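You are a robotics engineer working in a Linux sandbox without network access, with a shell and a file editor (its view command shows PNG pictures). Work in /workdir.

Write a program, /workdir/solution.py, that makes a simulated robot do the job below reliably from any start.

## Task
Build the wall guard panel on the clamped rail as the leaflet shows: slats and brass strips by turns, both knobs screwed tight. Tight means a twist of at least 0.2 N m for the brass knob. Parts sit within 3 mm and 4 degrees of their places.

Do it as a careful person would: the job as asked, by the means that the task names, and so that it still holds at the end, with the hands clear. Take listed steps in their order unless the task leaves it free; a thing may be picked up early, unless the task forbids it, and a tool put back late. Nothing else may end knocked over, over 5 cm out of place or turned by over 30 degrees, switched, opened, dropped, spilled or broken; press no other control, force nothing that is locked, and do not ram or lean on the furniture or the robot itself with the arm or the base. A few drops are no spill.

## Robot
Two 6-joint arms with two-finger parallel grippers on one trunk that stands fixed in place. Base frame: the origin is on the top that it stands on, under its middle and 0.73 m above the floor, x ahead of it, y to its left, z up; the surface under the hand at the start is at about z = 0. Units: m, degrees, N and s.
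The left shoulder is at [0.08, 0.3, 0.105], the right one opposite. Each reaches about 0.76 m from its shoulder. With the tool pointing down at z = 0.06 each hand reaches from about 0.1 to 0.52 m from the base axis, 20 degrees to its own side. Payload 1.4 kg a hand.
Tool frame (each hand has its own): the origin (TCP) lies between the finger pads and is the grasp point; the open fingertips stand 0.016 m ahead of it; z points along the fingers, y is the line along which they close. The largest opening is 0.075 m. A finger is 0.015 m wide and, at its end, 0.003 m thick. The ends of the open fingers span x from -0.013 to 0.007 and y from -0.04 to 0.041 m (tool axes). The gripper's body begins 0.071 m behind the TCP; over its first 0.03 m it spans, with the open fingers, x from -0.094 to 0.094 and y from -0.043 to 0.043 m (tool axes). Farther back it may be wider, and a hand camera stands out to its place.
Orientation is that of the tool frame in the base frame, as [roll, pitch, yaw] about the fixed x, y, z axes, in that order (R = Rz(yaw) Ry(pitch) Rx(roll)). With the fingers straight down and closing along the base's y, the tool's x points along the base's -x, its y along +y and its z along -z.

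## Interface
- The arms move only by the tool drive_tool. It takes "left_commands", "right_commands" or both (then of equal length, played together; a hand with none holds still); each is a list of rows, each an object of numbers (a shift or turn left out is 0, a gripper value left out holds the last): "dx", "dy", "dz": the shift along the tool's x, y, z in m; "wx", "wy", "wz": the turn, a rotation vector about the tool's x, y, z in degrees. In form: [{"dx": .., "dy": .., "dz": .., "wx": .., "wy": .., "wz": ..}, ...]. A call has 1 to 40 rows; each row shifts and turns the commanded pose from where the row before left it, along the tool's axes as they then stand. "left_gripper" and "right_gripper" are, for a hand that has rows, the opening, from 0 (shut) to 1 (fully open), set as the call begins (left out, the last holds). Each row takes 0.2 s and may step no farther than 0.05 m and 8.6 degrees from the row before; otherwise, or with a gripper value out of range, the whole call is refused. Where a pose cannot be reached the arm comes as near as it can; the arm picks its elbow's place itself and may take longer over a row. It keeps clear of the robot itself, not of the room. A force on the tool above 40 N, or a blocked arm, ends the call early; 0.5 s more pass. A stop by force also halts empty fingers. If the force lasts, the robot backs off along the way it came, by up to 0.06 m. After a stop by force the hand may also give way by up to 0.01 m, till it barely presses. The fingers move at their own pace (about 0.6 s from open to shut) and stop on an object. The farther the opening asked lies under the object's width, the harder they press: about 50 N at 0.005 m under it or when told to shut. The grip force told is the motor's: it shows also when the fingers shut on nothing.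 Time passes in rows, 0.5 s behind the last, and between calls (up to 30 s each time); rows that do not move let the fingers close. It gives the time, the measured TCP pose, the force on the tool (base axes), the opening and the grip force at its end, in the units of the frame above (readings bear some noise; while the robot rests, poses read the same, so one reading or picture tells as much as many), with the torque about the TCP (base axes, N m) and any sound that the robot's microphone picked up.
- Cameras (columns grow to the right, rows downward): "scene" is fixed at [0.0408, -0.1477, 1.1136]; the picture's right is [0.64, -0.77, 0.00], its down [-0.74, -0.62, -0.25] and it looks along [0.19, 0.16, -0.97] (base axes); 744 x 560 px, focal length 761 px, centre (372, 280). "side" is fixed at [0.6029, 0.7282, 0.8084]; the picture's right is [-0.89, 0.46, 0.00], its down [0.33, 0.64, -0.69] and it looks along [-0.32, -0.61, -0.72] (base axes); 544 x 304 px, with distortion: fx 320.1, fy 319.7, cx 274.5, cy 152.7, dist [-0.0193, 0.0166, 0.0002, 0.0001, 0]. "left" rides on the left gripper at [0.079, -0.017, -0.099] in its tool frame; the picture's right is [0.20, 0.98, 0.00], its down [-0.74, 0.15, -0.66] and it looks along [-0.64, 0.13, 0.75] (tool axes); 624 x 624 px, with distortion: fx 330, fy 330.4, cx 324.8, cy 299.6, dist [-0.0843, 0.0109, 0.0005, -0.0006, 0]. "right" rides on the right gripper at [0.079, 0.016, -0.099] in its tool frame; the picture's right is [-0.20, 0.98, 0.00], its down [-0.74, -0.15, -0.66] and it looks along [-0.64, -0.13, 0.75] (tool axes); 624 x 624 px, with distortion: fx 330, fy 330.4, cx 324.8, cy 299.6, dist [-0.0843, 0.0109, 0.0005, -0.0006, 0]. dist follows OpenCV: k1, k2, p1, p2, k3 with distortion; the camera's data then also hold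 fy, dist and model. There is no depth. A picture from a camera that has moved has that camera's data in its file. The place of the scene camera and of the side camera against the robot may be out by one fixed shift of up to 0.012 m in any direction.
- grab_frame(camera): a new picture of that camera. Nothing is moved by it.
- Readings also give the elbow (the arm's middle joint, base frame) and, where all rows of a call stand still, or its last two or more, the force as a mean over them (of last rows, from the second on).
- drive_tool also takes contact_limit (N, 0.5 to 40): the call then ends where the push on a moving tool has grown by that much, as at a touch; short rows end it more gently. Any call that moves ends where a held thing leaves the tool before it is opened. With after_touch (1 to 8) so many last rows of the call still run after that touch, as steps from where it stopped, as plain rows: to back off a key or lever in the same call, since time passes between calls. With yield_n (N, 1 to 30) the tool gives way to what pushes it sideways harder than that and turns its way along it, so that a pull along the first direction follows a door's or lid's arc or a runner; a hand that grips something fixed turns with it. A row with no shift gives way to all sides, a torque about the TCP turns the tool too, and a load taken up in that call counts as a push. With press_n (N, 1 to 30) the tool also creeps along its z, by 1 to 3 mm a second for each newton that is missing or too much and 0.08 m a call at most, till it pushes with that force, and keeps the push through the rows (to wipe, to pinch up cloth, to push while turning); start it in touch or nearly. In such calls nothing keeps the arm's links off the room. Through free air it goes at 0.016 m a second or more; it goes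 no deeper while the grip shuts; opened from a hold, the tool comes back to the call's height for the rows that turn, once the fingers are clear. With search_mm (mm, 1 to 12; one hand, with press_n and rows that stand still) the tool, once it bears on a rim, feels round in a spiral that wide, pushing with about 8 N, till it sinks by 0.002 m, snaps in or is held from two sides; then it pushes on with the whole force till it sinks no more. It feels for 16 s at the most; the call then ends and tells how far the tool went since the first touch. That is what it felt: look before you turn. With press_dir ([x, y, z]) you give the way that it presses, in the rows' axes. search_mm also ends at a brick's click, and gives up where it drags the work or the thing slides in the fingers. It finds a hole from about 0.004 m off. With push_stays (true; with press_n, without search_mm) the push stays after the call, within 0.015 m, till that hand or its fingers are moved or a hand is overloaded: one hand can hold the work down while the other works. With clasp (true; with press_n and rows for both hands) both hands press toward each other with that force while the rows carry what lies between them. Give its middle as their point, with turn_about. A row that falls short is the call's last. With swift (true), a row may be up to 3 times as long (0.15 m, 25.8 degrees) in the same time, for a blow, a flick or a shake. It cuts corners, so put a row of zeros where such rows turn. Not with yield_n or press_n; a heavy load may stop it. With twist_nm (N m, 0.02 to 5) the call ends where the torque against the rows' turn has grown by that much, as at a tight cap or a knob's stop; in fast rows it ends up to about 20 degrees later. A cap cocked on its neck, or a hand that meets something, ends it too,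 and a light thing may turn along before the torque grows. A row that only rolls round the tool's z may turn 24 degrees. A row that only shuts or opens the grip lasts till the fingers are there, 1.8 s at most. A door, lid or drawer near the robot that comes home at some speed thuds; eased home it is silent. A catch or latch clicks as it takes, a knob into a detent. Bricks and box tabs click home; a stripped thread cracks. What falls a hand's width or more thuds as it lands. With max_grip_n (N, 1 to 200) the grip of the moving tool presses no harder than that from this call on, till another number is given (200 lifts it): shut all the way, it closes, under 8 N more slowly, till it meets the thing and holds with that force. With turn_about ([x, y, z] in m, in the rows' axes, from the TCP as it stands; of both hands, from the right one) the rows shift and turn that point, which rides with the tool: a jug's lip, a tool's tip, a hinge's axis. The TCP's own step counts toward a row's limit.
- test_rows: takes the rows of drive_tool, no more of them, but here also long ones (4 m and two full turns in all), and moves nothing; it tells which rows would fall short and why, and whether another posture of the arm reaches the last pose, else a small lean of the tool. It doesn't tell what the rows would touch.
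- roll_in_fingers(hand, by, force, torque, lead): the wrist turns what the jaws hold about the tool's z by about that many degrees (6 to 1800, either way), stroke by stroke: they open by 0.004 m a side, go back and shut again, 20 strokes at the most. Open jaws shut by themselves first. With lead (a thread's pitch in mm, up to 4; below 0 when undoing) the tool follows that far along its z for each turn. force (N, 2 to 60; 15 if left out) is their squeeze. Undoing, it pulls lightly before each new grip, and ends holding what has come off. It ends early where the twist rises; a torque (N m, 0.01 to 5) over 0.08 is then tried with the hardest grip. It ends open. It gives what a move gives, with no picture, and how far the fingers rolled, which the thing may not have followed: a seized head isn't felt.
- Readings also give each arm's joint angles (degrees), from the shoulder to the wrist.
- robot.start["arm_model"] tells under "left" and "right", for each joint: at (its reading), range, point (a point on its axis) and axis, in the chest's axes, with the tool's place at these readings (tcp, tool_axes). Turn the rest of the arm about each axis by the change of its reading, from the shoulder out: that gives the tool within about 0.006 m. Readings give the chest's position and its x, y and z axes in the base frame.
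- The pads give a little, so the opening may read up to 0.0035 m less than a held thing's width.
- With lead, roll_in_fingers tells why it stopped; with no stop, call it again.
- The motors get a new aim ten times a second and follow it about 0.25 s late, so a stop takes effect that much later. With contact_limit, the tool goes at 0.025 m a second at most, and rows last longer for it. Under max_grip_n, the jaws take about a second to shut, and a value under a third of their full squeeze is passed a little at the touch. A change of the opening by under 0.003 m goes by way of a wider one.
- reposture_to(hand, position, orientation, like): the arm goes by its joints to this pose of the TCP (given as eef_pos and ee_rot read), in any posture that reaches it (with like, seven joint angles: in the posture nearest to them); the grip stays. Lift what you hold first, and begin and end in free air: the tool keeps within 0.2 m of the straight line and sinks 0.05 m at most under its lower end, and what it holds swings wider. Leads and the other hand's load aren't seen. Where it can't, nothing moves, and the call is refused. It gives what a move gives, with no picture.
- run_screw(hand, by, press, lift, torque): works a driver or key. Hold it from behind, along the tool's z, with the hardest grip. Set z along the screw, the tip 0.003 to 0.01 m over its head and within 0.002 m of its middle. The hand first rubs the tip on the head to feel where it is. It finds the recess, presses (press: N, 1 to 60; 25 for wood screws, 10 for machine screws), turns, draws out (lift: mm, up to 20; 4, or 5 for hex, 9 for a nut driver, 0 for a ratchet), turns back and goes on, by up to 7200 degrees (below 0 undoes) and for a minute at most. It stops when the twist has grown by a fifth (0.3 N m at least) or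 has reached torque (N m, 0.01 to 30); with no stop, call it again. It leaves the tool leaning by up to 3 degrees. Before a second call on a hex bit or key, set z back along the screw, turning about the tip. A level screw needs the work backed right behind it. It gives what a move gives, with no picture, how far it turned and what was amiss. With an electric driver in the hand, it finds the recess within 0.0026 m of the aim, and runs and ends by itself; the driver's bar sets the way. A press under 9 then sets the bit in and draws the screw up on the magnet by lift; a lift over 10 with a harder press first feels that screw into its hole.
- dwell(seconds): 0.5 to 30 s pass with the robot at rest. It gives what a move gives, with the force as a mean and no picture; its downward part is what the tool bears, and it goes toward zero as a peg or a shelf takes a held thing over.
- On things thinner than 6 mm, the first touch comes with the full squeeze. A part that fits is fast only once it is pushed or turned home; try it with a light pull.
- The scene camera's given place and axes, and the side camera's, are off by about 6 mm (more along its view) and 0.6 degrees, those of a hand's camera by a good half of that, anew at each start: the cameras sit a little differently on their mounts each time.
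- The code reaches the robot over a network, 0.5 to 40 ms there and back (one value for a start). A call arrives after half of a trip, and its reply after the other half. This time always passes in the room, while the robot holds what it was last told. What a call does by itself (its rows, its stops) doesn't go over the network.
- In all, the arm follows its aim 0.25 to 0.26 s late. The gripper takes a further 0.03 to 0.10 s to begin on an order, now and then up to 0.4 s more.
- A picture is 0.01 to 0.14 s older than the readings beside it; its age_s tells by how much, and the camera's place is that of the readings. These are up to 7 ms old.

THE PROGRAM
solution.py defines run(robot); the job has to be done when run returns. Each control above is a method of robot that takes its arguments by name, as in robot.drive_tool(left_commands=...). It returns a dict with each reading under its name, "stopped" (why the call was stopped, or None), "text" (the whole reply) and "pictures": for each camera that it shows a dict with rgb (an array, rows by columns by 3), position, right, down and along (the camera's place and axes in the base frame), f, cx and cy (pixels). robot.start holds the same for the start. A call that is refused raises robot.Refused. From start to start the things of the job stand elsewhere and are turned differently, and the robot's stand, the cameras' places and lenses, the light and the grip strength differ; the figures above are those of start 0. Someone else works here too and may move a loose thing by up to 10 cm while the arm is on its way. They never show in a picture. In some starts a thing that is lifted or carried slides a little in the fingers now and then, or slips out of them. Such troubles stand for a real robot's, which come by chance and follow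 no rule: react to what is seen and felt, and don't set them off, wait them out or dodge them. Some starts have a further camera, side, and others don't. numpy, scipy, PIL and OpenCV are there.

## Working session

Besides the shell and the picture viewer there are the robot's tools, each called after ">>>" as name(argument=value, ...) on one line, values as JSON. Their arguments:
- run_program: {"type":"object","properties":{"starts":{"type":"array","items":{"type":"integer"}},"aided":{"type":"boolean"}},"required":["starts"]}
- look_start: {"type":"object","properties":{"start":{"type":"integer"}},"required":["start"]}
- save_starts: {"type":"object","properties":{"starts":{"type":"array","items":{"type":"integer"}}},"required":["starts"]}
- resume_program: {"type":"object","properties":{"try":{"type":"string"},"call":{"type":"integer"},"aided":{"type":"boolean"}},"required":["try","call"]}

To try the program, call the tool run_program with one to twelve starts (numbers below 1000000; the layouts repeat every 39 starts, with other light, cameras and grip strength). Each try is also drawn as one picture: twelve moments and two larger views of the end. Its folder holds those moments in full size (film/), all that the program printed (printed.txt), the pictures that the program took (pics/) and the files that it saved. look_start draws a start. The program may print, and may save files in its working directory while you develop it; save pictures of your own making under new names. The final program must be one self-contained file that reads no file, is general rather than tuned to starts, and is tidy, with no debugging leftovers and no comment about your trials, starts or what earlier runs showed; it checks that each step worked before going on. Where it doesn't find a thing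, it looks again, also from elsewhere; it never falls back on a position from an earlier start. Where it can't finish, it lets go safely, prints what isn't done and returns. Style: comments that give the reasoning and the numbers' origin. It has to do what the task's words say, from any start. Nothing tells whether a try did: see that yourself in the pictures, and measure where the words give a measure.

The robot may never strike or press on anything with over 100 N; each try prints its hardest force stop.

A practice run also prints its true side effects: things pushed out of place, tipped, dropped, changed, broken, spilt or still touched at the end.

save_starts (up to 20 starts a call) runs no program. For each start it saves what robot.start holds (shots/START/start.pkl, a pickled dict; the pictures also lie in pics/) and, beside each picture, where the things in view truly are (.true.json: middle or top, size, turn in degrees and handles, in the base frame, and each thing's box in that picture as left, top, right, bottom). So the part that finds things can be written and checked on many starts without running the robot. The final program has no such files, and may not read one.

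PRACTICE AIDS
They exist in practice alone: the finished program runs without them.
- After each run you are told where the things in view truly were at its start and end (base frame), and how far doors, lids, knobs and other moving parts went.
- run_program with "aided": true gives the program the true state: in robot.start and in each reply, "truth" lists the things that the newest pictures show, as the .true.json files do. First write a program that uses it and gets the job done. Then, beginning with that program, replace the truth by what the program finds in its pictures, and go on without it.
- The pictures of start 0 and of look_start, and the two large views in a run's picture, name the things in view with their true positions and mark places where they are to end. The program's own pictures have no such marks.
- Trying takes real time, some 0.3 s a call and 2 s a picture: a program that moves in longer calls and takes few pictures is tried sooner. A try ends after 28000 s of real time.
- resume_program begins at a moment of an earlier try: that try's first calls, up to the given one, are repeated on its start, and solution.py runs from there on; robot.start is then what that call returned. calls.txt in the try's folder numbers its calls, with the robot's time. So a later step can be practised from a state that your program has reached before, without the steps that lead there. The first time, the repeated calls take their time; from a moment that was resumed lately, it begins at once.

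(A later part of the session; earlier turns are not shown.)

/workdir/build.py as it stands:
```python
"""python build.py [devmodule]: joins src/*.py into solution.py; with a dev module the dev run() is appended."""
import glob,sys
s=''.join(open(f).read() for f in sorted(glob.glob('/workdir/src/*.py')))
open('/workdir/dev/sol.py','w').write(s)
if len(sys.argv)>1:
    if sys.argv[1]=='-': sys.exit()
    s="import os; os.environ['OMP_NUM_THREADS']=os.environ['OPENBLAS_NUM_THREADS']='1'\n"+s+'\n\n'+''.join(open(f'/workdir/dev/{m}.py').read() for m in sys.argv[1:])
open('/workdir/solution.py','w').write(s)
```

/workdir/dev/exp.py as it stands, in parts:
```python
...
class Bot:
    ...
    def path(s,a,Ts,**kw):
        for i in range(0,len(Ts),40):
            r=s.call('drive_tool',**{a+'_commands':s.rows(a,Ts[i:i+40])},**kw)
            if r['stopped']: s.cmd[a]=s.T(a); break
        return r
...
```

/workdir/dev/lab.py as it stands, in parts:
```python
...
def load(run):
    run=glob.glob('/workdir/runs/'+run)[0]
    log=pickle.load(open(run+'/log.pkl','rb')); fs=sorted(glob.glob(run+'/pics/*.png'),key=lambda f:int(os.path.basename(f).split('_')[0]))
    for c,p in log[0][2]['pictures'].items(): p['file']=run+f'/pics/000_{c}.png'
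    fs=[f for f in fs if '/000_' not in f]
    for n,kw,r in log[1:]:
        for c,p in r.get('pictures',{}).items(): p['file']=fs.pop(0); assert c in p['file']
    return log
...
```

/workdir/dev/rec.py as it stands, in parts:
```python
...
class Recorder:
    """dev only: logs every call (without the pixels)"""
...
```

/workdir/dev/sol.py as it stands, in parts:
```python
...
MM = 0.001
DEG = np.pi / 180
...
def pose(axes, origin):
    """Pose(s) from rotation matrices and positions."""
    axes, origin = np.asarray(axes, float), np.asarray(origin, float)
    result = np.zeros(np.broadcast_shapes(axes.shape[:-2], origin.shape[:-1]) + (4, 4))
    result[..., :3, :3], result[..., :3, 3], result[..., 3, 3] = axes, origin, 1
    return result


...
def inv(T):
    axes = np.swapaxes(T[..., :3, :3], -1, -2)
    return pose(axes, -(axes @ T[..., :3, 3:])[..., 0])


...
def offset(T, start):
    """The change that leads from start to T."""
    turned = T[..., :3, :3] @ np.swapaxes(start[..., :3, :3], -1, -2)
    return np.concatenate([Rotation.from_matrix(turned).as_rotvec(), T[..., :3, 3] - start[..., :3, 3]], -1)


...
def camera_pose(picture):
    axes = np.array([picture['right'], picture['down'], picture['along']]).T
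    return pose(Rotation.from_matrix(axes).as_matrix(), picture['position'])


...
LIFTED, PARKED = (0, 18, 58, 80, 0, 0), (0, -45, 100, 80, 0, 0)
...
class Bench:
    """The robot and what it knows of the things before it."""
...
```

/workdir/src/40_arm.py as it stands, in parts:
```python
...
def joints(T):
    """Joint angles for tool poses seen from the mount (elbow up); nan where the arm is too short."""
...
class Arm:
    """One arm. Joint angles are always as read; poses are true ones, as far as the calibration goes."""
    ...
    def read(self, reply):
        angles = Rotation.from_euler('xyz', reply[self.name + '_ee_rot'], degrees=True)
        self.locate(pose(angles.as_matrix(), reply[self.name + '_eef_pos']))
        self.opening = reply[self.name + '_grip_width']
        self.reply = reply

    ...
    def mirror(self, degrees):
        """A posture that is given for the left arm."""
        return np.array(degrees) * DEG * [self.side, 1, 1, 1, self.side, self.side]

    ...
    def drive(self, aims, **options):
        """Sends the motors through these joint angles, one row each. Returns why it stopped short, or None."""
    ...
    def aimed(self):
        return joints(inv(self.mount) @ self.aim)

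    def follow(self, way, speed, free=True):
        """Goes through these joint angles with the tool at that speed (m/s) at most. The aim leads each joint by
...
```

View /workdir/start0/pics/000_scene.png

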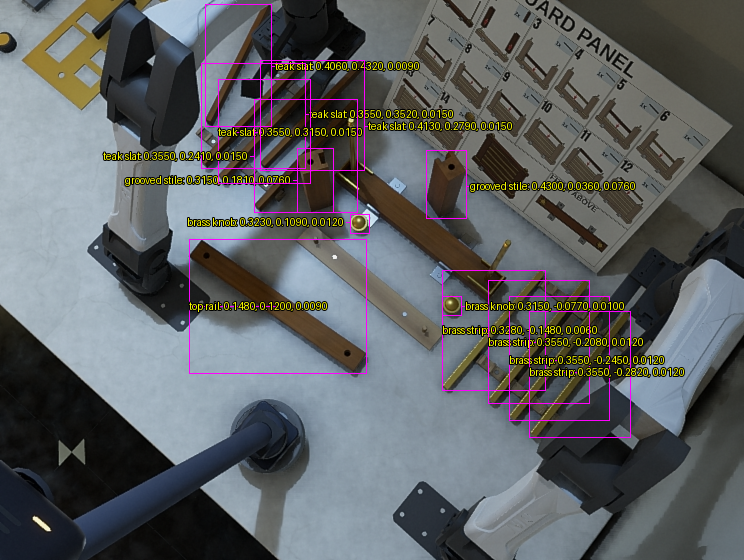

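```bash
cd /workdir && cat > tmp/f1.py <<'E'
import sys; sys.path.insert(0,'/workdir/dev')
from lab import *
log=pickle.load(open('/workdir/runs/008_start19/log.pkl','rb'))
class R: start=log[0][2]
arms={n:Arm(R,n) for n in('left','right')}
aim={n:a.reading for n,a in arms.items()}
D={n:[] for n in arms}
for i,(nm,kw,r) in enumerate(log[1:],1):
    if nm!='drive_tool': continue
    for n,a in arms.items():
        q0=a.q; a.read(r)
        if n+'_commands' in kw:
            Q=[joints(inv(a.mount)@aim[n])]
            for row in kw[n+'_commands']:
                aim[n]=aim[n]@pose(Rotation.from_rotvec([row.get(k,0) for k in('wx','wy','wz')],degrees=True).as_matrix(),[row.get(k,0) for k in('dx','dy','dz')])
                Q.append(joints(inv(a.mount)@aim[n]))
            D[n].append((i,np.array(Q),q0,a.q))
            if 120<i<160 or 222<i<256: print(i,n[0],len(Q)-1,'dcmd',(Q[-1]-Q[0])/DEG,'dq',(a.q-q0)/DEG,'aim-q',(Q[-1]-a.q)/DEG)
pickle.dump(D,open('/workdir/tmp/D19.pkl','wb'))
print(log[103][2]['text'])
E
python tmp/f1.py
```

```text
124 l 2 dcmd [ 1.84  1.06 -2.02  2.36  3.41  1.05] dq [ 1.84  0.49 -0.83  1.52  3.28  0.91] aim-q [ 0.35  1.79 -3.21  1.84  0.43  0.26]
125 l 2 dcmd [-0.02  0.58 -0.78  0.84  0.12  0.14] dq [ 0.03  1.15 -2.02  1.45  0.3   0.26] aim-q [ 0.31  1.21 -1.98  1.23  0.25  0.14]
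126 l 2 dcmd [-0.14 -1.18  1.42 -1.31 -0.78 -0.66] dq [-0.06 -0.4   1.12 -0.85 -0.54 -0.36] aim-q [ 0.23  0.44 -1.67  0.78  0.01 -0.16]
127 l 2 dcmd [ 0.1  -0.17 -0.89  0.94  0.96  0.77] dq [ 0.01 -0.07 -1.01  0.95  0.47  0.53] aim-q [ 0.32  0.33 -1.55  0.77  0.5   0.09]
128 l 2 dcmd [ 0.06 -0.1   1.32 -1.41 -0.66 -0.83] dq [ 0.07  0.15 -0.16 -0.33 -0.23 -0.55] aim-q [ 0.31  0.08 -0.07 -0.32  0.07 -0.19]
132 l 2 dcmd [-0.49  0.8  -0.28  0.85  0.    0.7 ] dq [-0.16  0.44 -0.08  0.8  -0.02  0.54] aim-q [-0.02  0.44 -0.28 -0.27  0.09 -0.02]
133 l 2 dcmd [ 0.29 -0.84  0.7  -1.35  0.43 -0.91] dq [ 0.22 -0.23  0.59 -1.36  0.48 -0.48] aim-q [ 0.05 -0.17 -0.17 -0.25  0.05 -0.45]
134 l 2 dcmd [-0.37 -0.   -0.95  1.41 -0.77  0.59] dq [-0.32 -0.05 -1.43  1.38 -0.58 -0.01] aim-q [ 0.   -0.12  0.31 -0.21 -0.15  0.15]
135 l 2 dcmd [ 0.57  0.27  1.68 -1.36  0.77  0.18] dq [ 0.48 -0.14  2.67 -1.61  0.63  0.44] aim-q [ 0.1   0.28 -0.67  0.03 -0.   -0.11]
136 l 2 dcmd [-0.7   0.56 -2.18  1.64 -1.06 -0.86] dq [-0.43  0.18 -1.73  1.17 -0.85 -0.68] aim-q [-0.17  0.65 -1.13  0.5  -0.2  -0.29]
140 l 2 dcmd [-0.17  0.27 -0.35  0.17  0.27  0.83] dq [-0.33  0.61 -1.31  0.81  0.01  0.72] aim-q [-0.01  0.31 -0.16 -0.14  0.06 -0.18]
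141 l 2 dcmd [ 0.55 -0.94  1.57 -1.34  0.61 -0.97] dq [ 0.31 -0.76  2.32 -1.68  0.6  -0.78] aim-q [ 0.23  0.14 -0.91  0.2   0.07 -0.37]
142 l 2 dcmd [-0.56  1.02 -1.95  1.74 -1.06  0.89] dq [-0.28  0.43 -1.51  1.29 -0.83  0.58] aim-q [-0.05  0.73 -1.35  0.65 -0.16 -0.06]
143 l 2 dcmd [ 0.52 -0.02  0.76 -0.95  0.97 -0.77] dq [ 0.25  0.38 -0.37  0.01  0.59 -0.54] aim-q [ 0.22  0.33 -0.21 -0.31  0.22 -0.3 ]
144 l 2 dcmd [-0.53 -0.96  0.53 -0.26 -0.82  0.85] dq [-0.23 -0.42  1.13 -0.86 -0.39  0.52] aim-q [-0.08 -0.21 -0.81  0.29 -0.2   0.02]
148 l 2 dcmd [ 0.49 -0.34 -0.09  0.92  0.92 -0.61] dq [ 0.31 -0.5  -0.25  0.91  0.51 -0.13] aim-q [ 0.1  -0.05 -0.65  0.3   0.2  -0.45]
149 l 2 dcmd [-0.42  0.76  0.26 -1.39 -0.8  -0.11] dq [-0.33 -0.01  0.53 -1.26 -0.57 -0.33] aim-q [ 0.    0.73 -0.92  0.17 -0.03 -0.24]
150 l 2 dcmd [ 0.6   0.17 -0.92  1.27  0.97  0.84] dq [ 0.36  0.06 -0.31  0.84  0.66  0.54] aim-q [ 0.24  0.84 -1.54  0.6   0.28  0.07]
151 l 2 dcmd [-0.56  0.12 -0.01 -0.97 -0.89 -0.78] dq [-0.28  0.17 -0.33 -0.65 -0.61 -0.55] aim-q [-0.04  0.78 -1.22  0.28 -0.01 -0.16]
152 l 2 dcmd [ 0.5  -0.34  0.91  1.08  0.91  0.85] dq [0.31 0.12 0.58 0.95 0.56 0.64] aim-q [ 0.14  0.33 -0.89  0.42  0.34  0.04]
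153 l 6 dcmd [-0.61 -2.32  5.87 -5.59 -0.86 -0.9 ] dq [-0.28 -1.35  4.15 -3.97 -0.4  -0.51] aim-q [-0.18 -0.64  0.83 -1.21 -0.13 -0.34]
154 l 5 dcmd [ 0.9  -1.41  2.22 -0.6   0.85  1.02] dq [ 0.4  -1.6   2.79 -1.12  0.4   0.51] aim-q [ 0.32 -0.46  0.26 -0.69  0.32  0.16]
155 l 5 dcmd [-1.19  3.55 -4.55  4.15 -2.62  0.32] dq [-0.78  2.34 -3.13  2.99 -1.91  0.46] aim-q [-0.09  0.76 -1.16  0.47 -0.39  0.02]
159 l 18 dcmd [ -0.43  -1.28  34.95 -33.6    0.    -1.04] dq [ -0.62  -1.14  33.8  -32.21  -0.41  -1.01] aim-q [ 0.09  0.61 -0.01 -0.92  0.03 -0.01]
225 l 3 dcmd [ 0.09 -2.15  4.09 -2.02  1.17 -0.36] dq [-0.05 -1.44  3.84 -1.74  1.38 -0.42] aim-q [-0.22 -1.03  1.25 -1.06 -0.08 -0.53]
226 l 2 dcmd [ 0.54 -0.11 -0.95  1.12 -0.81  0.34] dq [ 0.31 -0.54 -0.04  0.52 -0.77  0.17] aim-q [ 0.01 -0.59  0.34 -0.45 -0.12 -0.37]
227 l 2 dcmd [-0.57  1.04 -0.31 -0.63  1.16 -0.39] dq [-0.46  0.23 -0.48 -0.07  0.63 -0.68] aim-q [-0.09  0.22  0.51 -1.01  0.41 -0.08]
228 l 2 dcmd [ 0.7   0.21  0.77 -0.13 -0.41  1.1 ] dq [ 0.35  0.42  1.06 -0.71  0.04  1.09] aim-q [ 0.26  0.01  0.22 -0.43 -0.03 -0.07]
229 l 3 dcmd [-0.21 -0.81 -1.49  1.34 -0.37 -1.07] dq [-0.08 -0.33 -1.46  1.43 -0.2  -0.9 ] aim-q [ 0.12 -0.47  0.19 -0.52 -0.2  -0.24]
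233 l 2 dcmd [ 0.5  -0.12  1.43 -1.84  1.36  1.07] dq [ 0.43 -0.48  1.54 -1.97  0.99  0.73] aim-q [ 0.2  -0.11  0.08 -0.4   0.17  0.1 ]
234 l 2 dcmd [-0.39  0.96 -1.31  1.53 -0.83 -0.74] dq [-0.2   0.34 -0.73  1.25 -0.53 -0.39] aim-q [ 0.01  0.51 -0.49 -0.12 -0.12 -0.25]
235 l 2 dcmd [ 0.41  0.02  0.13 -1.12  0.91  0.73] dq [ 0.28  0.31 -0.02 -1.21  0.62  0.43] aim-q [ 0.14  0.23 -0.35 -0.04  0.16  0.05]
236 l 2 dcmd [-0.57 -0.88  0.23  1.48 -0.92 -0.78] dq [-0.27 -0.32 -0.3   2.06 -0.57 -0.37] aim-q [-0.16 -0.33  0.19 -0.62 -0.19 -0.35]
237 l 2 dcmd [ 0.43  0.21  0.64 -1.98  0.85  0.68] dq [ 0.22 -0.4   1.26 -2.39  0.61  0.46] aim-q [ 0.05  0.28 -0.44 -0.22  0.05 -0.14]
241 l 2 dcmd [-0.38  0.74 -1.25  1.53 -0.7  -0.76] dq [-0.24  0.42 -1.01  1.12 -0.63 -0.54] aim-q [-0.09  0.61 -0.68  0.19 -0.02 -0.35]
242 l 2 dcmd [ 0.6  -0.57  0.96 -0.99  1.13  0.87] dq [ 0.33 -0.17  0.87 -0.81  0.96  0.34] aim-q [ 0.18  0.22 -0.59  0.01  0.15  0.18]
243 l 2 dcmd [-0.54  0.47 -1.11  1.22 -1.03 -0.06] dq [-0.23  0.09 -0.99  1.35 -0.71  0.11] aim-q [-0.12  0.59 -0.7  -0.12 -0.16  0.02]
244 l 2 dcmd [ 0.42 -0.09  1.09 -1.53  0.88 -0.61] dq [ 0.24  0.11  0.73 -1.22  0.65 -0.23] aim-q [ 0.05  0.39 -0.34 -0.43  0.07 -0.36]
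245 l 2 dcmd [-0.47 -0.57 -0.84  1.09 -0.96  0.62] dq [-0.26 -0.29  0.31  0.03 -0.77  0.16] aim-q [-0.15  0.11 -1.49  0.62 -0.12  0.1 ]
249 l 2 dcmd [ 0.01 -0.12  0.02  0.09  1.2  -0.25] dq [-0.2  -0.05 -0.24  0.19  0.48 -0.16] aim-q [ 0.05  0.04 -1.22  0.52  0.6   0.01]
250 l 2 dcmd [ 0.6  -0.07  0.66 -0.72  0.12  0.42] dq [ 0.3   0.19 -0.23  0.04  0.34  0.24] aim-q [ 0.36 -0.22 -0.33 -0.24  0.38  0.19]
251 l 2 dcmd [-0.41 -0.26  0.39 -0.23 -0.82 -0.52] dq [-0.22 -0.32  0.55 -0.51 -0.6  -0.31] aim-q [ 0.17 -0.16 -0.48  0.04  0.16 -0.02]
252 l 2 dcmd [ 0.44  0.35 -0.75  1.07  0.98  0.64] dq [ 0.26 -0.09 -0.18  0.58  0.85  0.37] aim-q [ 0.35  0.27 -1.06  0.53  0.29  0.25]
253 l 2 dcmd [-0.53  0.45  0.15 -0.91 -1.06 -0.69] dq [-0.25  0.01  0.44 -1.   -0.61 -0.44] aim-q [ 0.07  0.71 -1.35  0.62 -0.16 -0.  ]
254 l 6 dcmd [ 0.42 -2.14  5.88 -3.37  0.73  0.8 ] dq [ 0.32 -1.07  4.28 -2.12  0.46  0.54] aim-q [ 0.17 -0.35  0.25 -0.63  0.11  0.27]
255 l 4 dcmd [ 0.58 -1.36  2.1  -0.53 -0.07  0.48] dq [ 0.54 -1.43  2.25 -0.83  0.45  0.59] aim-q [ 0.21 -0.29  0.1  -0.33 -0.41  0.15]
time: 166.0
left_eef_pos: [0.3215, -0.1857, 0.2512]
left_ee_rot: [164.7, 84.1, 71.9]
left_wrist_force: [-6.8, 17.8, 16.4]
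left_wrist_torque: [-0.03, 1.11, 0.15]
left_grip_width: 0.0277
left_grasp_force: 57.6
left_joint angles: [50.5, 17.2, 0.0, 94.8, -14.3, 48.0, -6.7]
left_elbow: [0.1219, 0.2239, 0.357]
right_eef_pos: [0.2426, -0.2197, 0.1973]
right_ee_rot: [150.8, -3.1, 93.5]
right_wrist_force: [0.4, 0.9, -0.2]
right_wrist_torque: [-0.01, 0.04, 0.01]
right_grip_width: 0.0433
right_grasp_force: 0.2
right_joint angles: [12.6, -42.5, 0.0, 121.7, 71.5, 91.7, 99.5]
right_elbow: [-0.094, -0.3347, 0.3001]
left joints allow a turn about the tool's z of: [100.0, -130.0]
chest position: [-0.0001, -0.0002, 0.1048]
chest axes: [[1.0, 0.0, 0.0002], [0.0, 1.0, -0.0002], [-0.0002, 0.0002, 1.0]]
```

View /workdir/runs/008_start19/n0102_load.jpg

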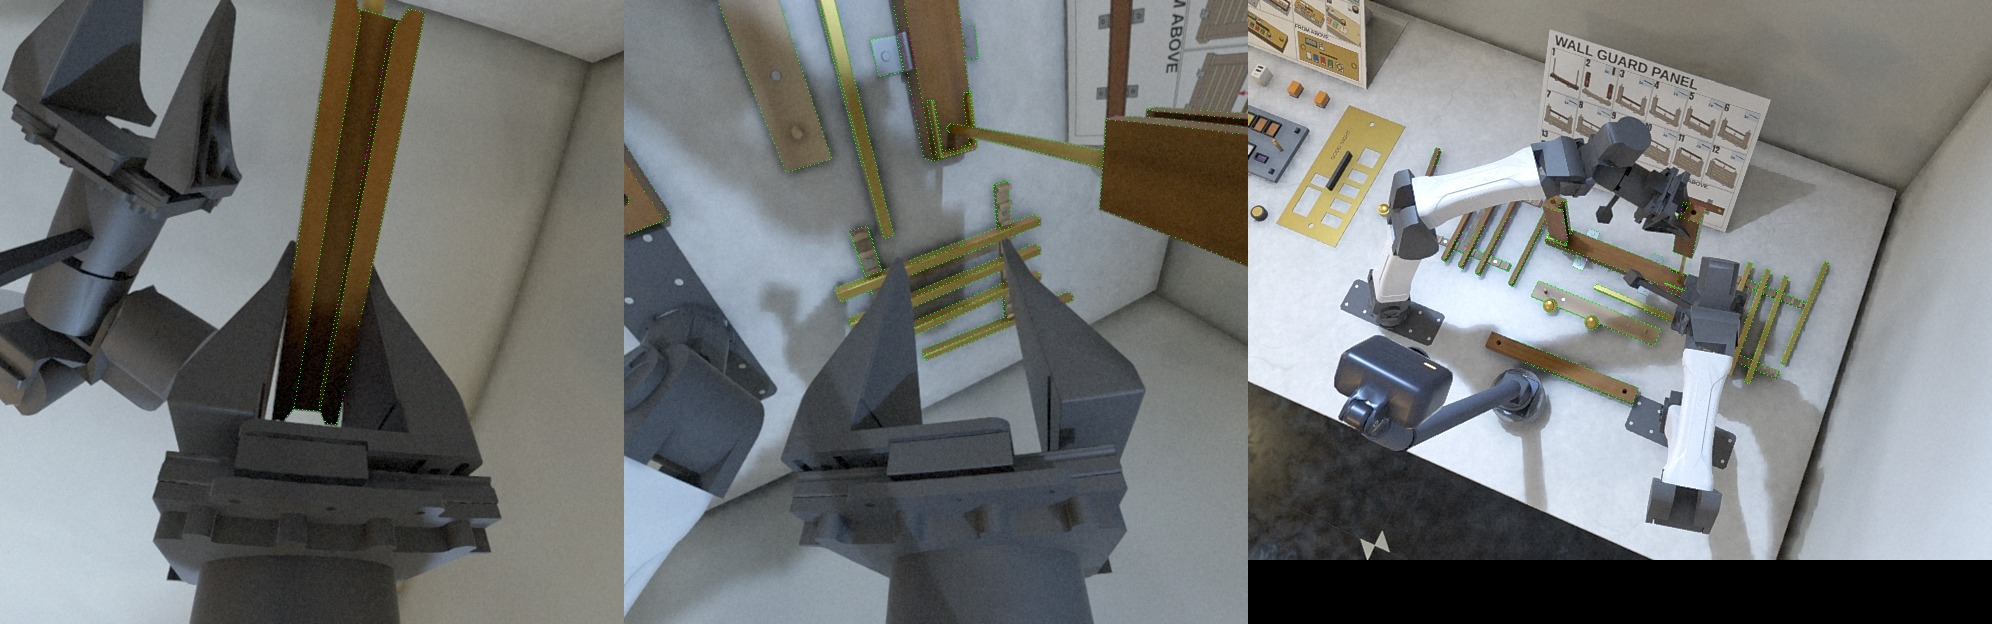

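```bash
cd /workdir && cat > dev/x3.py <<'E'
def run(robot):
    robot=Recorder(robot); job=Bench(robot); rng=np.random.default_rng(1); out=[]
    for arm in job.arms: arm.follow([arm.mirror(LIFTED), arm.mirror(PARKED)], 0.2)
    arm=job.arms[0]
    def go(q,n=1):
        a=arm.aimed(); arm.drive(np.linspace(a,q,n+1)[1:]); out.append((q.copy(),arm.q.copy(),arm.reply['time'],n))
    for P in [(-20,10,70,55,30,60),(-30,25,50,50,35,70),(-20,-10,100,60,10,0)]:
        q0=np.array(P)*DEG; go(q0,25)
        for k in range(4): go(q0)
        q=q0
        for k in range(24):
            q=q0+rng.normal(0,[.5,.5,.8,.8,.6,.6])*DEG*(1 if k%2 else .5); go(q); go(q)
            if k%4==0: go(q); go(q)
        # slow ramps
        for sgn in (1,-1,1):
            for k in range(12): q=q+sgn*.12*DEG; go(q)
    _pk.dump(out,open('steps.pkl','wb')); print(robot.now)
E
python build.py rec x3
```

```text
(no output)
```

>>> run_program(starts=[19])

```text
start 19: the program ran to its end; ended at 238 s after 305 calls; force stops 0; side effects: none; picture: runs/009_start19/film.png
truly, at the start (base frame, m): grooved stile middle [0.422, -0.147, 0.076], turned 91.0 degrees; grooved stile middle [0.405, -0.041, 0.076], turned -60.0 degrees; teak slat middle [0.297, 0.36, 0.009], turned 8.0 degrees; brass strip middle [0.256, -0.157, 0.006], turned 89.0 degrees; teak slat middle [0.305, 0.252, 0.015], turned 0.0 degrees; brass strip middle [0.305, -0.308, 0.012], turned 0.0 degrees; teak slat middle [0.305, 0.215, 0.015], turned 0.0 degrees; brass strip middle [0.305, -0.345, 0.012], turned 0.0 degrees; teak slat middle [0.305, 0.178, 0.015], turned 0.0 degrees; brass strip middle [0.305, -0.382, 0.012], turned 0.0 degrees; teak slat middle [0.311, 0.109, 0.009], turned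 -1.0 degrees; brass strip middle [0.367, -0.44, 0.006], turned -4.0 degrees; top rail middle [0.084, -0.049, 0.009], turned -89.0 degrees; brass knob middle [0.186, 0.02, 0.014], turned 127.0 degrees; brass knob middle [0.186, -0.068, 0.014], turned -16.0 degrees; plate nut middle [0.325, 0.415, 0.01], turned 90.0 degrees
truly, at the end (base frame, m): grooved stile middle [0.422, -0.147, 0.076], turned 91.0 degrees; grooved stile middle [0.405, -0.041, 0.076], turned -60.0 degrees; teak slat middle [0.297, 0.36, 0.009], turned 8.0 degrees; brass strip middle [0.256, -0.157, 0.006], turned 89.0 degrees; teak slat middle [0.305, 0.252, 0.015], turned 0.0 degrees; brass strip middle [0.305, -0.308, 0.012], turned 0.0 degrees; teak slat middle [0.305, 0.215, 0.015], turned 0.0 degrees; brass strip middle [0.305, -0.345, 0.012], turned 0.0 degrees; teak slat middle [0.305, 0.178, 0.015], turned 0.0 degrees; brass strip middle [0.305, -0.382, 0.012], turned 0.0 degrees; teak slat middle [0.311, 0.109, 0.009], turned -1.0 degrees; brass strip middle [0.367, -0.44, 0.006], turned -4.0 degrees; top rail middle [0.084, -0.049, 0.009], turned -89.0 degrees; brass knob middle [0.186, 0.02, 0.014], turned 127.0 degrees; brass knob middle [0.186, -0.068, 0.014], turned -16.0 degrees; plate nut middle [0.325, 0.415, 0.01], turned 90.0 degrees
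238.0
```

```bash
cd /workdir && cat > tmp/f2.py <<'E'
import pickle,numpy as np
np.set_printoptions(precision=2,suppress=True,linewidth=200)
o=pickle.load(open('/workdir/runs/009_start19/steps.pkl','rb')); D=np.pi/180
for i in list(range(1,34))+list(range(65,101)):
    a,q,t,n=o[i]; a0,q0,t0,_=o[i-1]
    print(i,f'{t-t0:.1f}','dcmd',(a-a0)/D,'dq',(q-q0)/D,'aim-q',(a-q)/D)
E
python tmp/f2.py
```

```text
1 0.7 dcmd [0. 0. 0. 0. 0. 0.] dq [-0.05  0.06 -0.07 -0.07 -0.02 -0.01] aim-q [ 0.02  0.11  0.02 -0.13  0.42  0.21]
2 0.7 dcmd [0. 0. 0. 0. 0. 0.] dq [ 0.    0.01 -0.04  0.03  0.    0.  ] aim-q [ 0.02  0.1   0.06 -0.16  0.42  0.21]
3 0.7 dcmd [0. 0. 0. 0. 0. 0.] dq [0. 0. 0. 0. 0. 0.] aim-q [ 0.02  0.1   0.06 -0.16  0.42  0.21]
4 0.8 dcmd [0. 0. 0. 0. 0. 0.] dq [ 0.01  0.02 -0.03  0.01  0.    0.  ] aim-q [ 0.02  0.08  0.08 -0.17  0.42  0.2 ]
5 0.6 dcmd [ 0.09  0.21  0.13 -0.52  0.27  0.13] dq [-0.01  0.36 -0.43 -0.09 -0.04 -0.03] aim-q [ 0.12 -0.08  0.65 -0.6   0.73  0.36]
6 0.8 dcmd [0. 0. 0. 0. 0. 0.] dq [ 0.02  0.   -0.03  0.03  0.01  0.01] aim-q [ 0.1  -0.08  0.68 -0.63  0.72  0.35]
7 0.7 dcmd [0. 0. 0. 0. 0. 0.] dq [0. 0. 0. 0. 0. 0.] aim-q [ 0.1  -0.08  0.68 -0.63  0.72  0.35]
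8 0.7 dcmd [0. 0. 0. 0. 0. 0.] dq [0. 0. 0. 0. 0. 0.] aim-q [ 0.1  -0.08  0.68 -0.63  0.72  0.35]
9 0.7 dcmd [-0.35  0.09  0.16  0.76 -0.25  0.19] dq [-0.19  0.1   0.16  0.33  0.26  0.42] aim-q [-0.06 -0.09  0.67 -0.2   0.21  0.13]
10 0.7 dcmd [0. 0. 0. 0. 0. 0.] dq [ 0.04  0.02 -0.01  0.    0.03  0.03] aim-q [-0.1  -0.12  0.68 -0.2   0.18  0.09]
11 0.7 dcmd [ 0.08 -0.33 -0.48  0.   -0.01 -0.42] dq [-0.02 -0.1   0.07 -0.17  0.08 -0.23] aim-q [-0.   -0.35  0.13 -0.02  0.1  -0.1 ]
12 0.7 dcmd [0. 0. 0. 0. 0. 0.] dq [ 0.06  0.04 -0.08  0.06  0.04  0.05] aim-q [-0.06 -0.39  0.2  -0.09  0.06 -0.14]
13 0.7 dcmd [-0.21 -0.09  0.2  -0.46  0.76  0.69] dq [-0.19 -0.1   0.12 -0.17  0.48  0.61] aim-q [-0.07 -0.37  0.28 -0.38  0.34 -0.06]
14 0.7 dcmd [0. 0. 0. 0. 0. 0.] dq [ 0.01  0.04 -0.04  0.07 -0.02 -0.03] aim-q [-0.08 -0.41  0.32 -0.45  0.35 -0.03]
15 0.7 dcmd [-0.29 -0.34 -0.08  0.05 -0.71 -0.54] dq [-0.14 -0.26 -0.02 -0.15 -0.08 -0.24] aim-q [-0.23 -0.5   0.26 -0.24 -0.28 -0.33]
16 0.7 dcmd [0. 0. 0. 0. 0. 0.] dq [-0.01  0.01  0.04 -0.05 -0.01 -0.01] aim-q [-0.22 -0.51  0.22 -0.19 -0.27 -0.32]
17 0.8 dcmd [0. 0. 0. 0. 0. 0.] dq [0. 0. 0. 0. 0. 0.] aim-q [-0.22 -0.51  0.22 -0.19 -0.27 -0.32]
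18 0.7 dcmd [0. 0. 0. 0. 0. 0.] dq [-0.01 -0.01 -0.01  0.02 -0.   -0.  ] aim-q [-0.21 -0.49  0.23 -0.21 -0.26 -0.32]
19 0.7 dcmd [ 1.74 -0.08 -0.23  1.8   0.32  0.33] dq [ 1.4  -0.37  0.42  0.76  0.    0.1 ] aim-q [ 0.12 -0.2  -0.42  0.84  0.06 -0.09]
20 0.7 dcmd [0. 0. 0. 0. 0. 0.] dq [-0.04 -0.05  0.13 -0.13 -0.1  -0.12] aim-q [ 0.17 -0.15 -0.55  0.97  0.16  0.03]
21 0.7 dcmd [-1.19  0.14  0.37 -1.59 -0.76 -0.6 ] dq [-0.65  0.03  0.04 -0.7  -0.19 -0.34] aim-q [-0.37 -0.04 -0.23  0.08 -0.41 -0.23]
22 0.7 dcmd [0. 0. 0. 0. 0. 0.] dq [-0.06 -0.03  0.04 -0.03 -0.04 -0.05] aim-q [-0.31 -0.01 -0.26  0.12 -0.36 -0.18]
23 0.7 dcmd [ 0.09 -0.06 -0.15  0.03  0.39 -0.1 ] dq [-0.09 -0.08 -0.33  0.15 -0.08 -0.06] aim-q [-0.13  0.01 -0.08  0.    0.1  -0.22]
24 0.7 dcmd [0. 0. 0. 0. 0. 0.] dq [0. 0. 0. 0. 0. 0.] aim-q [-0.13  0.01 -0.08  0.    0.1  -0.22]
25 0.7 dcmd [ 0.18  0.7   0.21 -0.4   0.2   0.15] dq [ 0.19  0.58 -0.01 -0.21  0.31 -0.01] aim-q [-0.13  0.13  0.13 -0.19 -0.01 -0.06]
26 0.7 dcmd [0. 0. 0. 0. 0. 0.] dq [ 0.02 -0.01  0.01  0.01  0.01  0.01] aim-q [-0.14  0.13  0.13 -0.2  -0.02 -0.07]
27 0.7 dcmd [0. 0. 0. 0. 0. 0.] dq [0. 0. 0. 0. 0. 0.] aim-q [-0.14  0.13  0.13 -0.2  -0.02 -0.07]
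28 0.7 dcmd [0. 0. 0. 0. 0. 0.] dq [0. 0. 0. 0. 0. 0.] aim-q [-0.14  0.13  0.13 -0.2  -0.02 -0.07]
29 0.8 dcmd [ 0.29 -0.76  0.6   0.31 -0.97 -0.04] dq [ 0.09  0.11 -0.2   0.48 -0.83 -0.2 ] aim-q [ 0.06 -0.74  0.93 -0.37 -0.16  0.1 ]
30 0.7 dcmd [0. 0. 0. 0. 0. 0.] dq [ 0.09  0.02 -0.03  0.05  0.06  0.07] aim-q [-0.03 -0.75  0.96 -0.41 -0.22  0.02]
31 0.7 dcmd [-0.43  0.6  -1.12 -0.43  0.81  0.05] dq [-0.31 -0.16 -0.37 -0.52  0.21  0.03] aim-q [-0.14  0.01  0.21 -0.32  0.38  0.04]
32 0.7 dcmd [0. 0. 0. 0. 0. 0.] dq [-0.07 -0.01  0.05 -0.05  0.11  0.13] aim-q [-0.07  0.03  0.16 -0.28  0.27 -0.09]
33 0.7 dcmd [ 0.1   0.31 -0.93  0.65  0.67 -0.04] dq [ 0.06  0.14 -0.81  0.46  0.65 -0.06] aim-q [-0.03  0.2   0.04 -0.09  0.3  -0.07]
65 0.7 dcmd [0.12 0.12 0.12 0.12 0.12 0.12] dq [-0.02  0.01  0.13 -0.03 -0.06 -0.08] aim-q [ 0.13 -0.03 -0.23  0.06 -0.02  0.02]
66 0.8 dcmd [0.12 0.12 0.12 0.12 0.12 0.12] dq [ 0.13  0.01 -0.07  0.01  0.04  0.06] aim-q [ 0.12  0.09 -0.04  0.17  0.05  0.08]
67 0.7 dcmd [0.12 0.12 0.12 0.12 0.12 0.12] dq [ 0.03  0.2  -0.29  0.58 -0.03  0.08] aim-q [ 0.21  0.01  0.37 -0.29  0.21  0.12]
68 0.7 dcmd [0.12 0.12 0.12 0.12 0.12 0.12] dq [ 0.29  0.03  0.4  -0.03  0.19  0.19] aim-q [ 0.04  0.1   0.08 -0.14  0.13  0.04]
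69 0.7 dcmd [0.12 0.12 0.12 0.12 0.12 0.12] dq [-0.08 -0.06  0.18 -0.15 -0.2  -0.07] aim-q [0.24 0.28 0.02 0.13 0.45 0.24]
70 0.7 dcmd [0.12 0.12 0.12 0.12 0.12 0.12] dq [ 0.26  0.06  0.24 -0.01  0.32  0.01] aim-q [ 0.09  0.34 -0.09  0.25  0.25  0.34]
71 0.7 dcmd [0.12 0.12 0.12 0.12 0.12 0.12] dq [ 0.16  0.36 -0.13  0.82  0.25  0.55] aim-q [ 0.06  0.1   0.16 -0.45  0.13 -0.09]
72 0.7 dcmd [0.12 0.12 0.12 0.12 0.12 0.12] dq [ 0.15 -0.01  0.37 -0.14  0.13  0.15] aim-q [ 0.03  0.23 -0.09 -0.19  0.12 -0.12]
73 0.7 dcmd [0.12 0.12 0.12 0.12 0.12 0.12] dq [ 0.04  0.08  0.06  0.    0.04 -0.15] aim-q [ 0.11  0.27 -0.03 -0.08  0.19  0.15]
74 0.7 dcmd [0.12 0.12 0.12 0.12 0.12 0.12] dq [ 0.22 -0.09  0.63 -0.38  0.19  0.05] aim-q [ 0.    0.47 -0.53  0.42  0.13  0.22]
75 0.7 dcmd [0.12 0.12 0.12 0.12 0.12 0.12] dq [-0.21  0.31 -0.17  0.41  0.16  0.33] aim-q [ 0.34  0.28 -0.25  0.13  0.09  0.02]
76 0.8 dcmd [0.12 0.12 0.12 0.12 0.12 0.12] dq [ 0.33  0.    0.33 -0.1   0.23 -0.09] aim-q [ 0.13  0.4  -0.46  0.35 -0.02  0.23]
77 0.7 dcmd [-0.12 -0.12 -0.12 -0.12 -0.12 -0.12] dq [-0.04  0.11 -0.27  0.24  0.11  0.14] aim-q [ 0.04  0.17 -0.3  -0.01 -0.25 -0.04]
78 0.7 dcmd [-0.12 -0.12 -0.12 -0.12 -0.12 -0.12] dq [-0.2  -0.01 -0.31 -0.05 -0.32 -0.02] aim-q [ 0.12  0.06 -0.11 -0.08 -0.05 -0.13]
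79 0.8 dcmd [-0.12 -0.12 -0.12 -0.12 -0.12 -0.12] dq [-0.01 -0.1  -0.15 -0.17 -0.06 -0.21] aim-q [ 0.01  0.04 -0.09 -0.03 -0.11 -0.05]
80 0.9 dcmd [-0.12 -0.12 -0.12 -0.12 -0.12 -0.12] dq [-0.04  0.01 -0.87  0.45  0.02  0.08] aim-q [-0.07 -0.09  0.66 -0.6  -0.25 -0.24]
81 0.7 dcmd [-0.12 -0.12 -0.12 -0.12 -0.12 -0.12] dq [-0.02  0.06 -0.06 -0.05 -0.08 -0.1 ] aim-q [-0.17 -0.27  0.6  -0.66 -0.29 -0.26]
82 0.7 dcmd [-0.12 -0.12 -0.12 -0.12 -0.12 -0.12] dq [-0.21  0.03 -0.25 -0.05 -0.28  0.02] aim-q [-0.07 -0.42  0.73 -0.73 -0.12 -0.4 ]
83 0.7 dcmd [-0.12 -0.12 -0.12 -0.12 -0.12 -0.12] dq [ 0.04  0.02  0.09 -0.57  0.08 -0.02] aim-q [-0.23 -0.56  0.53 -0.29 -0.33 -0.51]
84 0.7 dcmd [-0.12 -0.12 -0.12 -0.12 -0.12 -0.12] dq [-0.07 -0.08 -0.27  0.27 -0.03 -0.03] aim-q [-0.28 -0.6   0.68 -0.67 -0.42 -0.6 ]
85 0.7 dcmd [-0.12 -0.12 -0.12 -0.12 -0.12 -0.12] dq [-0.39 -0.42  0.56 -0.9  -0.51 -0.75] aim-q [-0.02 -0.29  0.01  0.1  -0.03  0.03]
86 0.7 dcmd [-0.12 -0.12 -0.12 -0.12 -0.12 -0.12] dq [ 0.02 -0.01 -0.32  0.28  0.03  0.05] aim-q [-0.15 -0.41  0.21 -0.29 -0.18 -0.14]
87 0.7 dcmd [-0.12 -0.12 -0.12 -0.12 -0.12 -0.12] dq [ 0.02 -0.27  0.2  -0.45 -0.   -0.12] aim-q [-0.29 -0.26 -0.11  0.04 -0.3  -0.13]
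88 0.7 dcmd [-0.12 -0.12 -0.12 -0.12 -0.12 -0.12] dq [-0.2   0.1  -0.55  0.39  0.02  0.03] aim-q [-0.21 -0.48  0.32 -0.47 -0.44 -0.28]
89 0.8 dcmd [0.12 0.12 0.12 0.12 0.12 0.12] dq [ 0.03 -0.05  0.05 -0.18 -0.08 -0.07] aim-q [-0.12 -0.3   0.39 -0.18 -0.24 -0.09]
90 0.8 dcmd [0.12 0.12 0.12 0.12 0.12 0.12] dq [-0.08 -0.17  0.67 -0.16 -0.02 -0.06] aim-q [ 0.08 -0.01 -0.16  0.1  -0.1   0.09]
91 0.7 dcmd [0.12 0.12 0.12 0.12 0.12 0.12] dq [ 0.24 -0.14  0.59 -0.27  0.06  0.05] aim-q [-0.04  0.25 -0.63  0.49 -0.04  0.16]
92 0.7 dcmd [0.12 0.12 0.12 0.12 0.12 0.12] dq [ 0.01  0.03  0.06  0.08 -0.11  0.02] aim-q [ 0.07  0.34 -0.57  0.54  0.18  0.25]
93 0.7 dcmd [0.12 0.12 0.12 0.12 0.12 0.12] dq [ 0.13  0.36 -0.63  0.92  0.19  0.52] aim-q [ 0.06  0.1   0.18 -0.27  0.11 -0.15]
94 0.7 dcmd [0.12 0.12 0.12 0.12 0.12 0.12] dq [ 0.15  0.03  0.1  -0.1   0.23 -0.06] aim-q [ 0.03  0.19  0.2  -0.04  0.    0.03]
95 0.8 dcmd [0.12 0.12 0.12 0.12 0.12 0.12] dq [-0.17  0.13  0.2   0.19 -0.12 -0.04] aim-q [ 0.31  0.18  0.12 -0.11  0.24  0.19]
96 0.7 dcmd [0.12 0.12 0.12 0.12 0.12 0.12] dq [ 0.19  0.03 -0.05  0.05  0.06  0.08] aim-q [ 0.24  0.27  0.29 -0.05  0.3   0.23]
97 0.7 dcmd [0.12 0.12 0.12 0.12 0.12 0.12] dq [0.12 0.35 0.26 0.21 0.02 0.1 ] aim-q [ 0.24  0.04  0.16 -0.13  0.39  0.26]
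98 0.7 dcmd [0.12 0.12 0.12 0.12 0.12 0.12] dq [0.38 0.02 0.12 0.18 0.56 0.36] aim-q [-0.01  0.14  0.15 -0.19 -0.05  0.02]
99 0.8 dcmd [0.12 0.12 0.12 0.12 0.12 0.12] dq [-0.11 -0.04  0.6  -0.51 -0.02 -0.04] aim-q [ 0.21  0.3  -0.33  0.44  0.09  0.18]
100 0.7 dcmd [0.12 0.12 0.12 0.12 0.12 0.12] dq [ 0.08  0.5  -0.75  0.92  0.03  0.13] aim-q [ 0.26 -0.08  0.54 -0.37  0.18  0.17]
```

```bash
cd /workdir && cat > tmp/f3.py <<'E'
import sys; sys.path.insert(0,'/workdir/dev')
from lab import *
log=pickle.load(open('/workdir/runs/008_start19/log.pkl','rb'))
class R: start=log[0][2]
arms={n:Arm(R,n) for n in('left','right')}
a=arms['left']; E=[];C=[]
for i,(nm,kw,r) in enumerate(log[1:],1):
    if 'time' in r and 'left_eef_pos' in r:
        a.read(r); j=np.array(r['left_joint angles']); j=np.delete(j,2)
        if nm=='drive_tool' and 'left_commands' in kw: E.append(np.r_[j,a.q/DEG])
        if 120<i<140: print(i,nm,list(kw)[:1],r['left_eef_pos'],r['left_ee_rot'],j,a.q/DEG)
    if 'left' in r.get('pictures',{}):
        T=camera_pose(r['pictures']['left'])@inv(a.camera.seat); d=offset(T,a.reading); C.append(np.r_[d[:3]/DEG,d[3:]/MM])
        if 120<i<160: print('   cam',i,C[-1],r['pictures']['left']['position'],r['pictures']['left']['right'])
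E=np.array(E); A=np.c_[E[:,:6],np.ones(len(E))]
for k in range(6):
    c=np.linalg.lstsq(A,E[:,6+k],rcond=None)[0]; print(k,c,(A@c-E[:,6+k]).std())
print(np.std(C,0),np.mean(C,0))
print(log[126][2].keys()); print(log[126][2]['text'])
E
python tmp/f3.py
```

```text
   cam 121 [-0.09  0.02  0.05  0.78  0.49 -0.08] [0.31 0.01 0.23] [ 0.97  0.18 -0.18]
124 drive_tool ['left_commands'] [0.3273, -0.1068, 0.208] [-173.2, 40.3, 95.4] [ 49.9  32.9  47.7  68.   62.5 -29.3] [-49.86  33.08  47.47  68.16  27.6   29.37]
125 drive_tool ['left_commands'] [0.3274, -0.1076, 0.2079] [-172.7, 40.0, 95.4] [ 49.8  34.2  45.5  69.6  62.1 -29.6] [-49.83  34.23  45.46  69.61  27.9   29.63]
126 drive_tool ['left_commands'] [0.3282, -0.1073, 0.2058] [-173.0, 39.8, 95.7] [ 49.9  33.8  46.6  68.7  62.6 -29.3] [-49.88  33.83  46.57  68.76  27.36  29.27]
127 drive_tool ['left_commands'] [0.3264, -0.1066, 0.2109] [-173.1, 40.2, 95.0] [ 49.9  33.8  45.6  69.8  62.2 -29.8] [-49.88  33.76  45.56  69.71  27.83  29.8 ]
128 drive_tool ['left_commands'] [0.3282, -0.1074, 0.2109] [-173.1, 40.3, 95.6] [ 49.8  33.8  45.6  69.2  62.4 -29.2] [-49.81  33.91  45.4   69.39  27.61  29.25]
   cam 129 [-0.09  0.03  0.08  0.77  0.24 -0.39] [0.31 0.02 0.24] [ 0.96  0.17 -0.22]
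132 drive_tool ['left_commands'] [0.3262, -0.1065, 0.2065] [-172.7, 39.4, 95.3] [ 50.   34.4  45.3  70.1  62.4 -29.8] [-49.97  34.35  45.32  70.18  27.59  29.79]
133 drive_tool ['left_commands'] [0.3285, -0.1089, 0.2076] [-172.6, 40.4, 95.7] [ 49.8  34.1  46.   68.8  62.  -29.3] [-49.75  34.12  45.92  68.82  28.07  29.3 ]
134 drive_tool ['left_commands'] [0.326, -0.1077, 0.2133] [-173.2, 40.2, 95.3] [ 50.1  34.1  44.5  70.2  62.4 -29.3] [-50.07  34.07  44.49  70.2   27.49  29.29]
135 drive_tool ['left_commands'] [0.3285, -0.1067, 0.2026] [-172.3, 39.8, 95.7] [ 49.6  34.   47.1  68.7  61.9 -29.7] [-49.6   33.94  47.15  68.59  28.12  29.73]
136 drive_tool ['left_commands'] [0.3266, -0.1071, 0.2082] [-172.8, 39.6, 95.9] [ 50.   34.1  45.4  69.8  62.7 -29.1] [-50.03  34.12  45.43  69.77  27.26  29.05]
   cam 137 [-0.09  0.03  0.05  0.9   0.47 -0.13] [0.31 0.02 0.23] [ 0.96  0.18 -0.22]
   cam 145 [-0.06  0.08  0.1   0.63  0.13 -0.08] [0.31 0.01 0.23] [ 0.96  0.17 -0.22]
   cam 156 [-0.09  0.08  0.03  0.77  0.09 -0.25] [0.31 0.02 0.22] [ 0.96  0.17 -0.21]
0 [-1. -0.  0.  0. -0.  0.  0.] 0.03951651995616371
1 [-0.    1.    0.    0.   -0.   -0.    0.03] 0.06471882883289103
2 [-0.    0.    1.   -0.    0.    0.    0.01] 0.10115598540304062
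3 [-0.   -0.    0.    1.   -0.   -0.    0.03] 0.0899046486313428
4 [-0.   -0.   -0.    0.   -1.   -0.   90.03] 0.049401158588729024
5 [-0.   -0.    0.    0.   -0.   -1.    0.04] 0.05283217177738546
[0.05 0.03 0.04 0.42 0.37 0.27] [-0.07  0.06  0.03  0.37  0.08 -0.29]
dict_keys(['stopped', 'text', 'time', 'left_eef_pos', 'left_ee_rot', 'left_wrist_force', 'left_wrist_torque', 'left_grip_width', 'left_grasp_force', 'left_joint angles', 'left_elbow', 'right_eef_pos', 'right_ee_rot', 'right_wrist_force', 'right_wrist_torque', 'right_grip_width', 'right_grasp_force', 'right_joint angles', 'right_elbow', "left joints allow a turn about the tool's z of", 'chest position', 'chest axes', 'pictures'])
time: 200.1
left_eef_pos: [0.3282, -0.1073, 0.2058]
left_ee_rot: [-173.0, 39.8, 95.7]
left_wrist_force: [0.8, -0.5, 0.9]
left_wrist_torque: [-0.03, 0.0, 0.01]
left_grip_width: 0.0091
left_grasp_force: 57.9
left_joint angles: [49.9, 33.8, 0.0, 46.6, 68.7, 62.6, -29.3]
left_elbow: [0.1681, 0.1722, 0.3241]
right_eef_pos: [0.2261, -0.1456, 0.3373]
right_ee_rot: [126.0, -25.7, 111.3]
right_wrist_force: [-0.5, 0.1, -0.2]
right_wrist_torque: [-0.02, -0.02, -0.01]
right_grip_width: 0.0433
right_grasp_force: 0.1
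right_joint angles: [22.4, -48.1, 0.0, 111.0, 60.2, 76.2, 111.9]
right_elbow: [-0.1032, -0.3671, 0.281]
left joints allow a turn about the tool's z of: [90.0, -150.0]
chest position: [-0.0001, -0.0002, 0.1048]
chest axes: [[1.0, 0.0, 0.0], [0.0, 1.0, 0.0], [0.0, 0.0, 1.0]]
```

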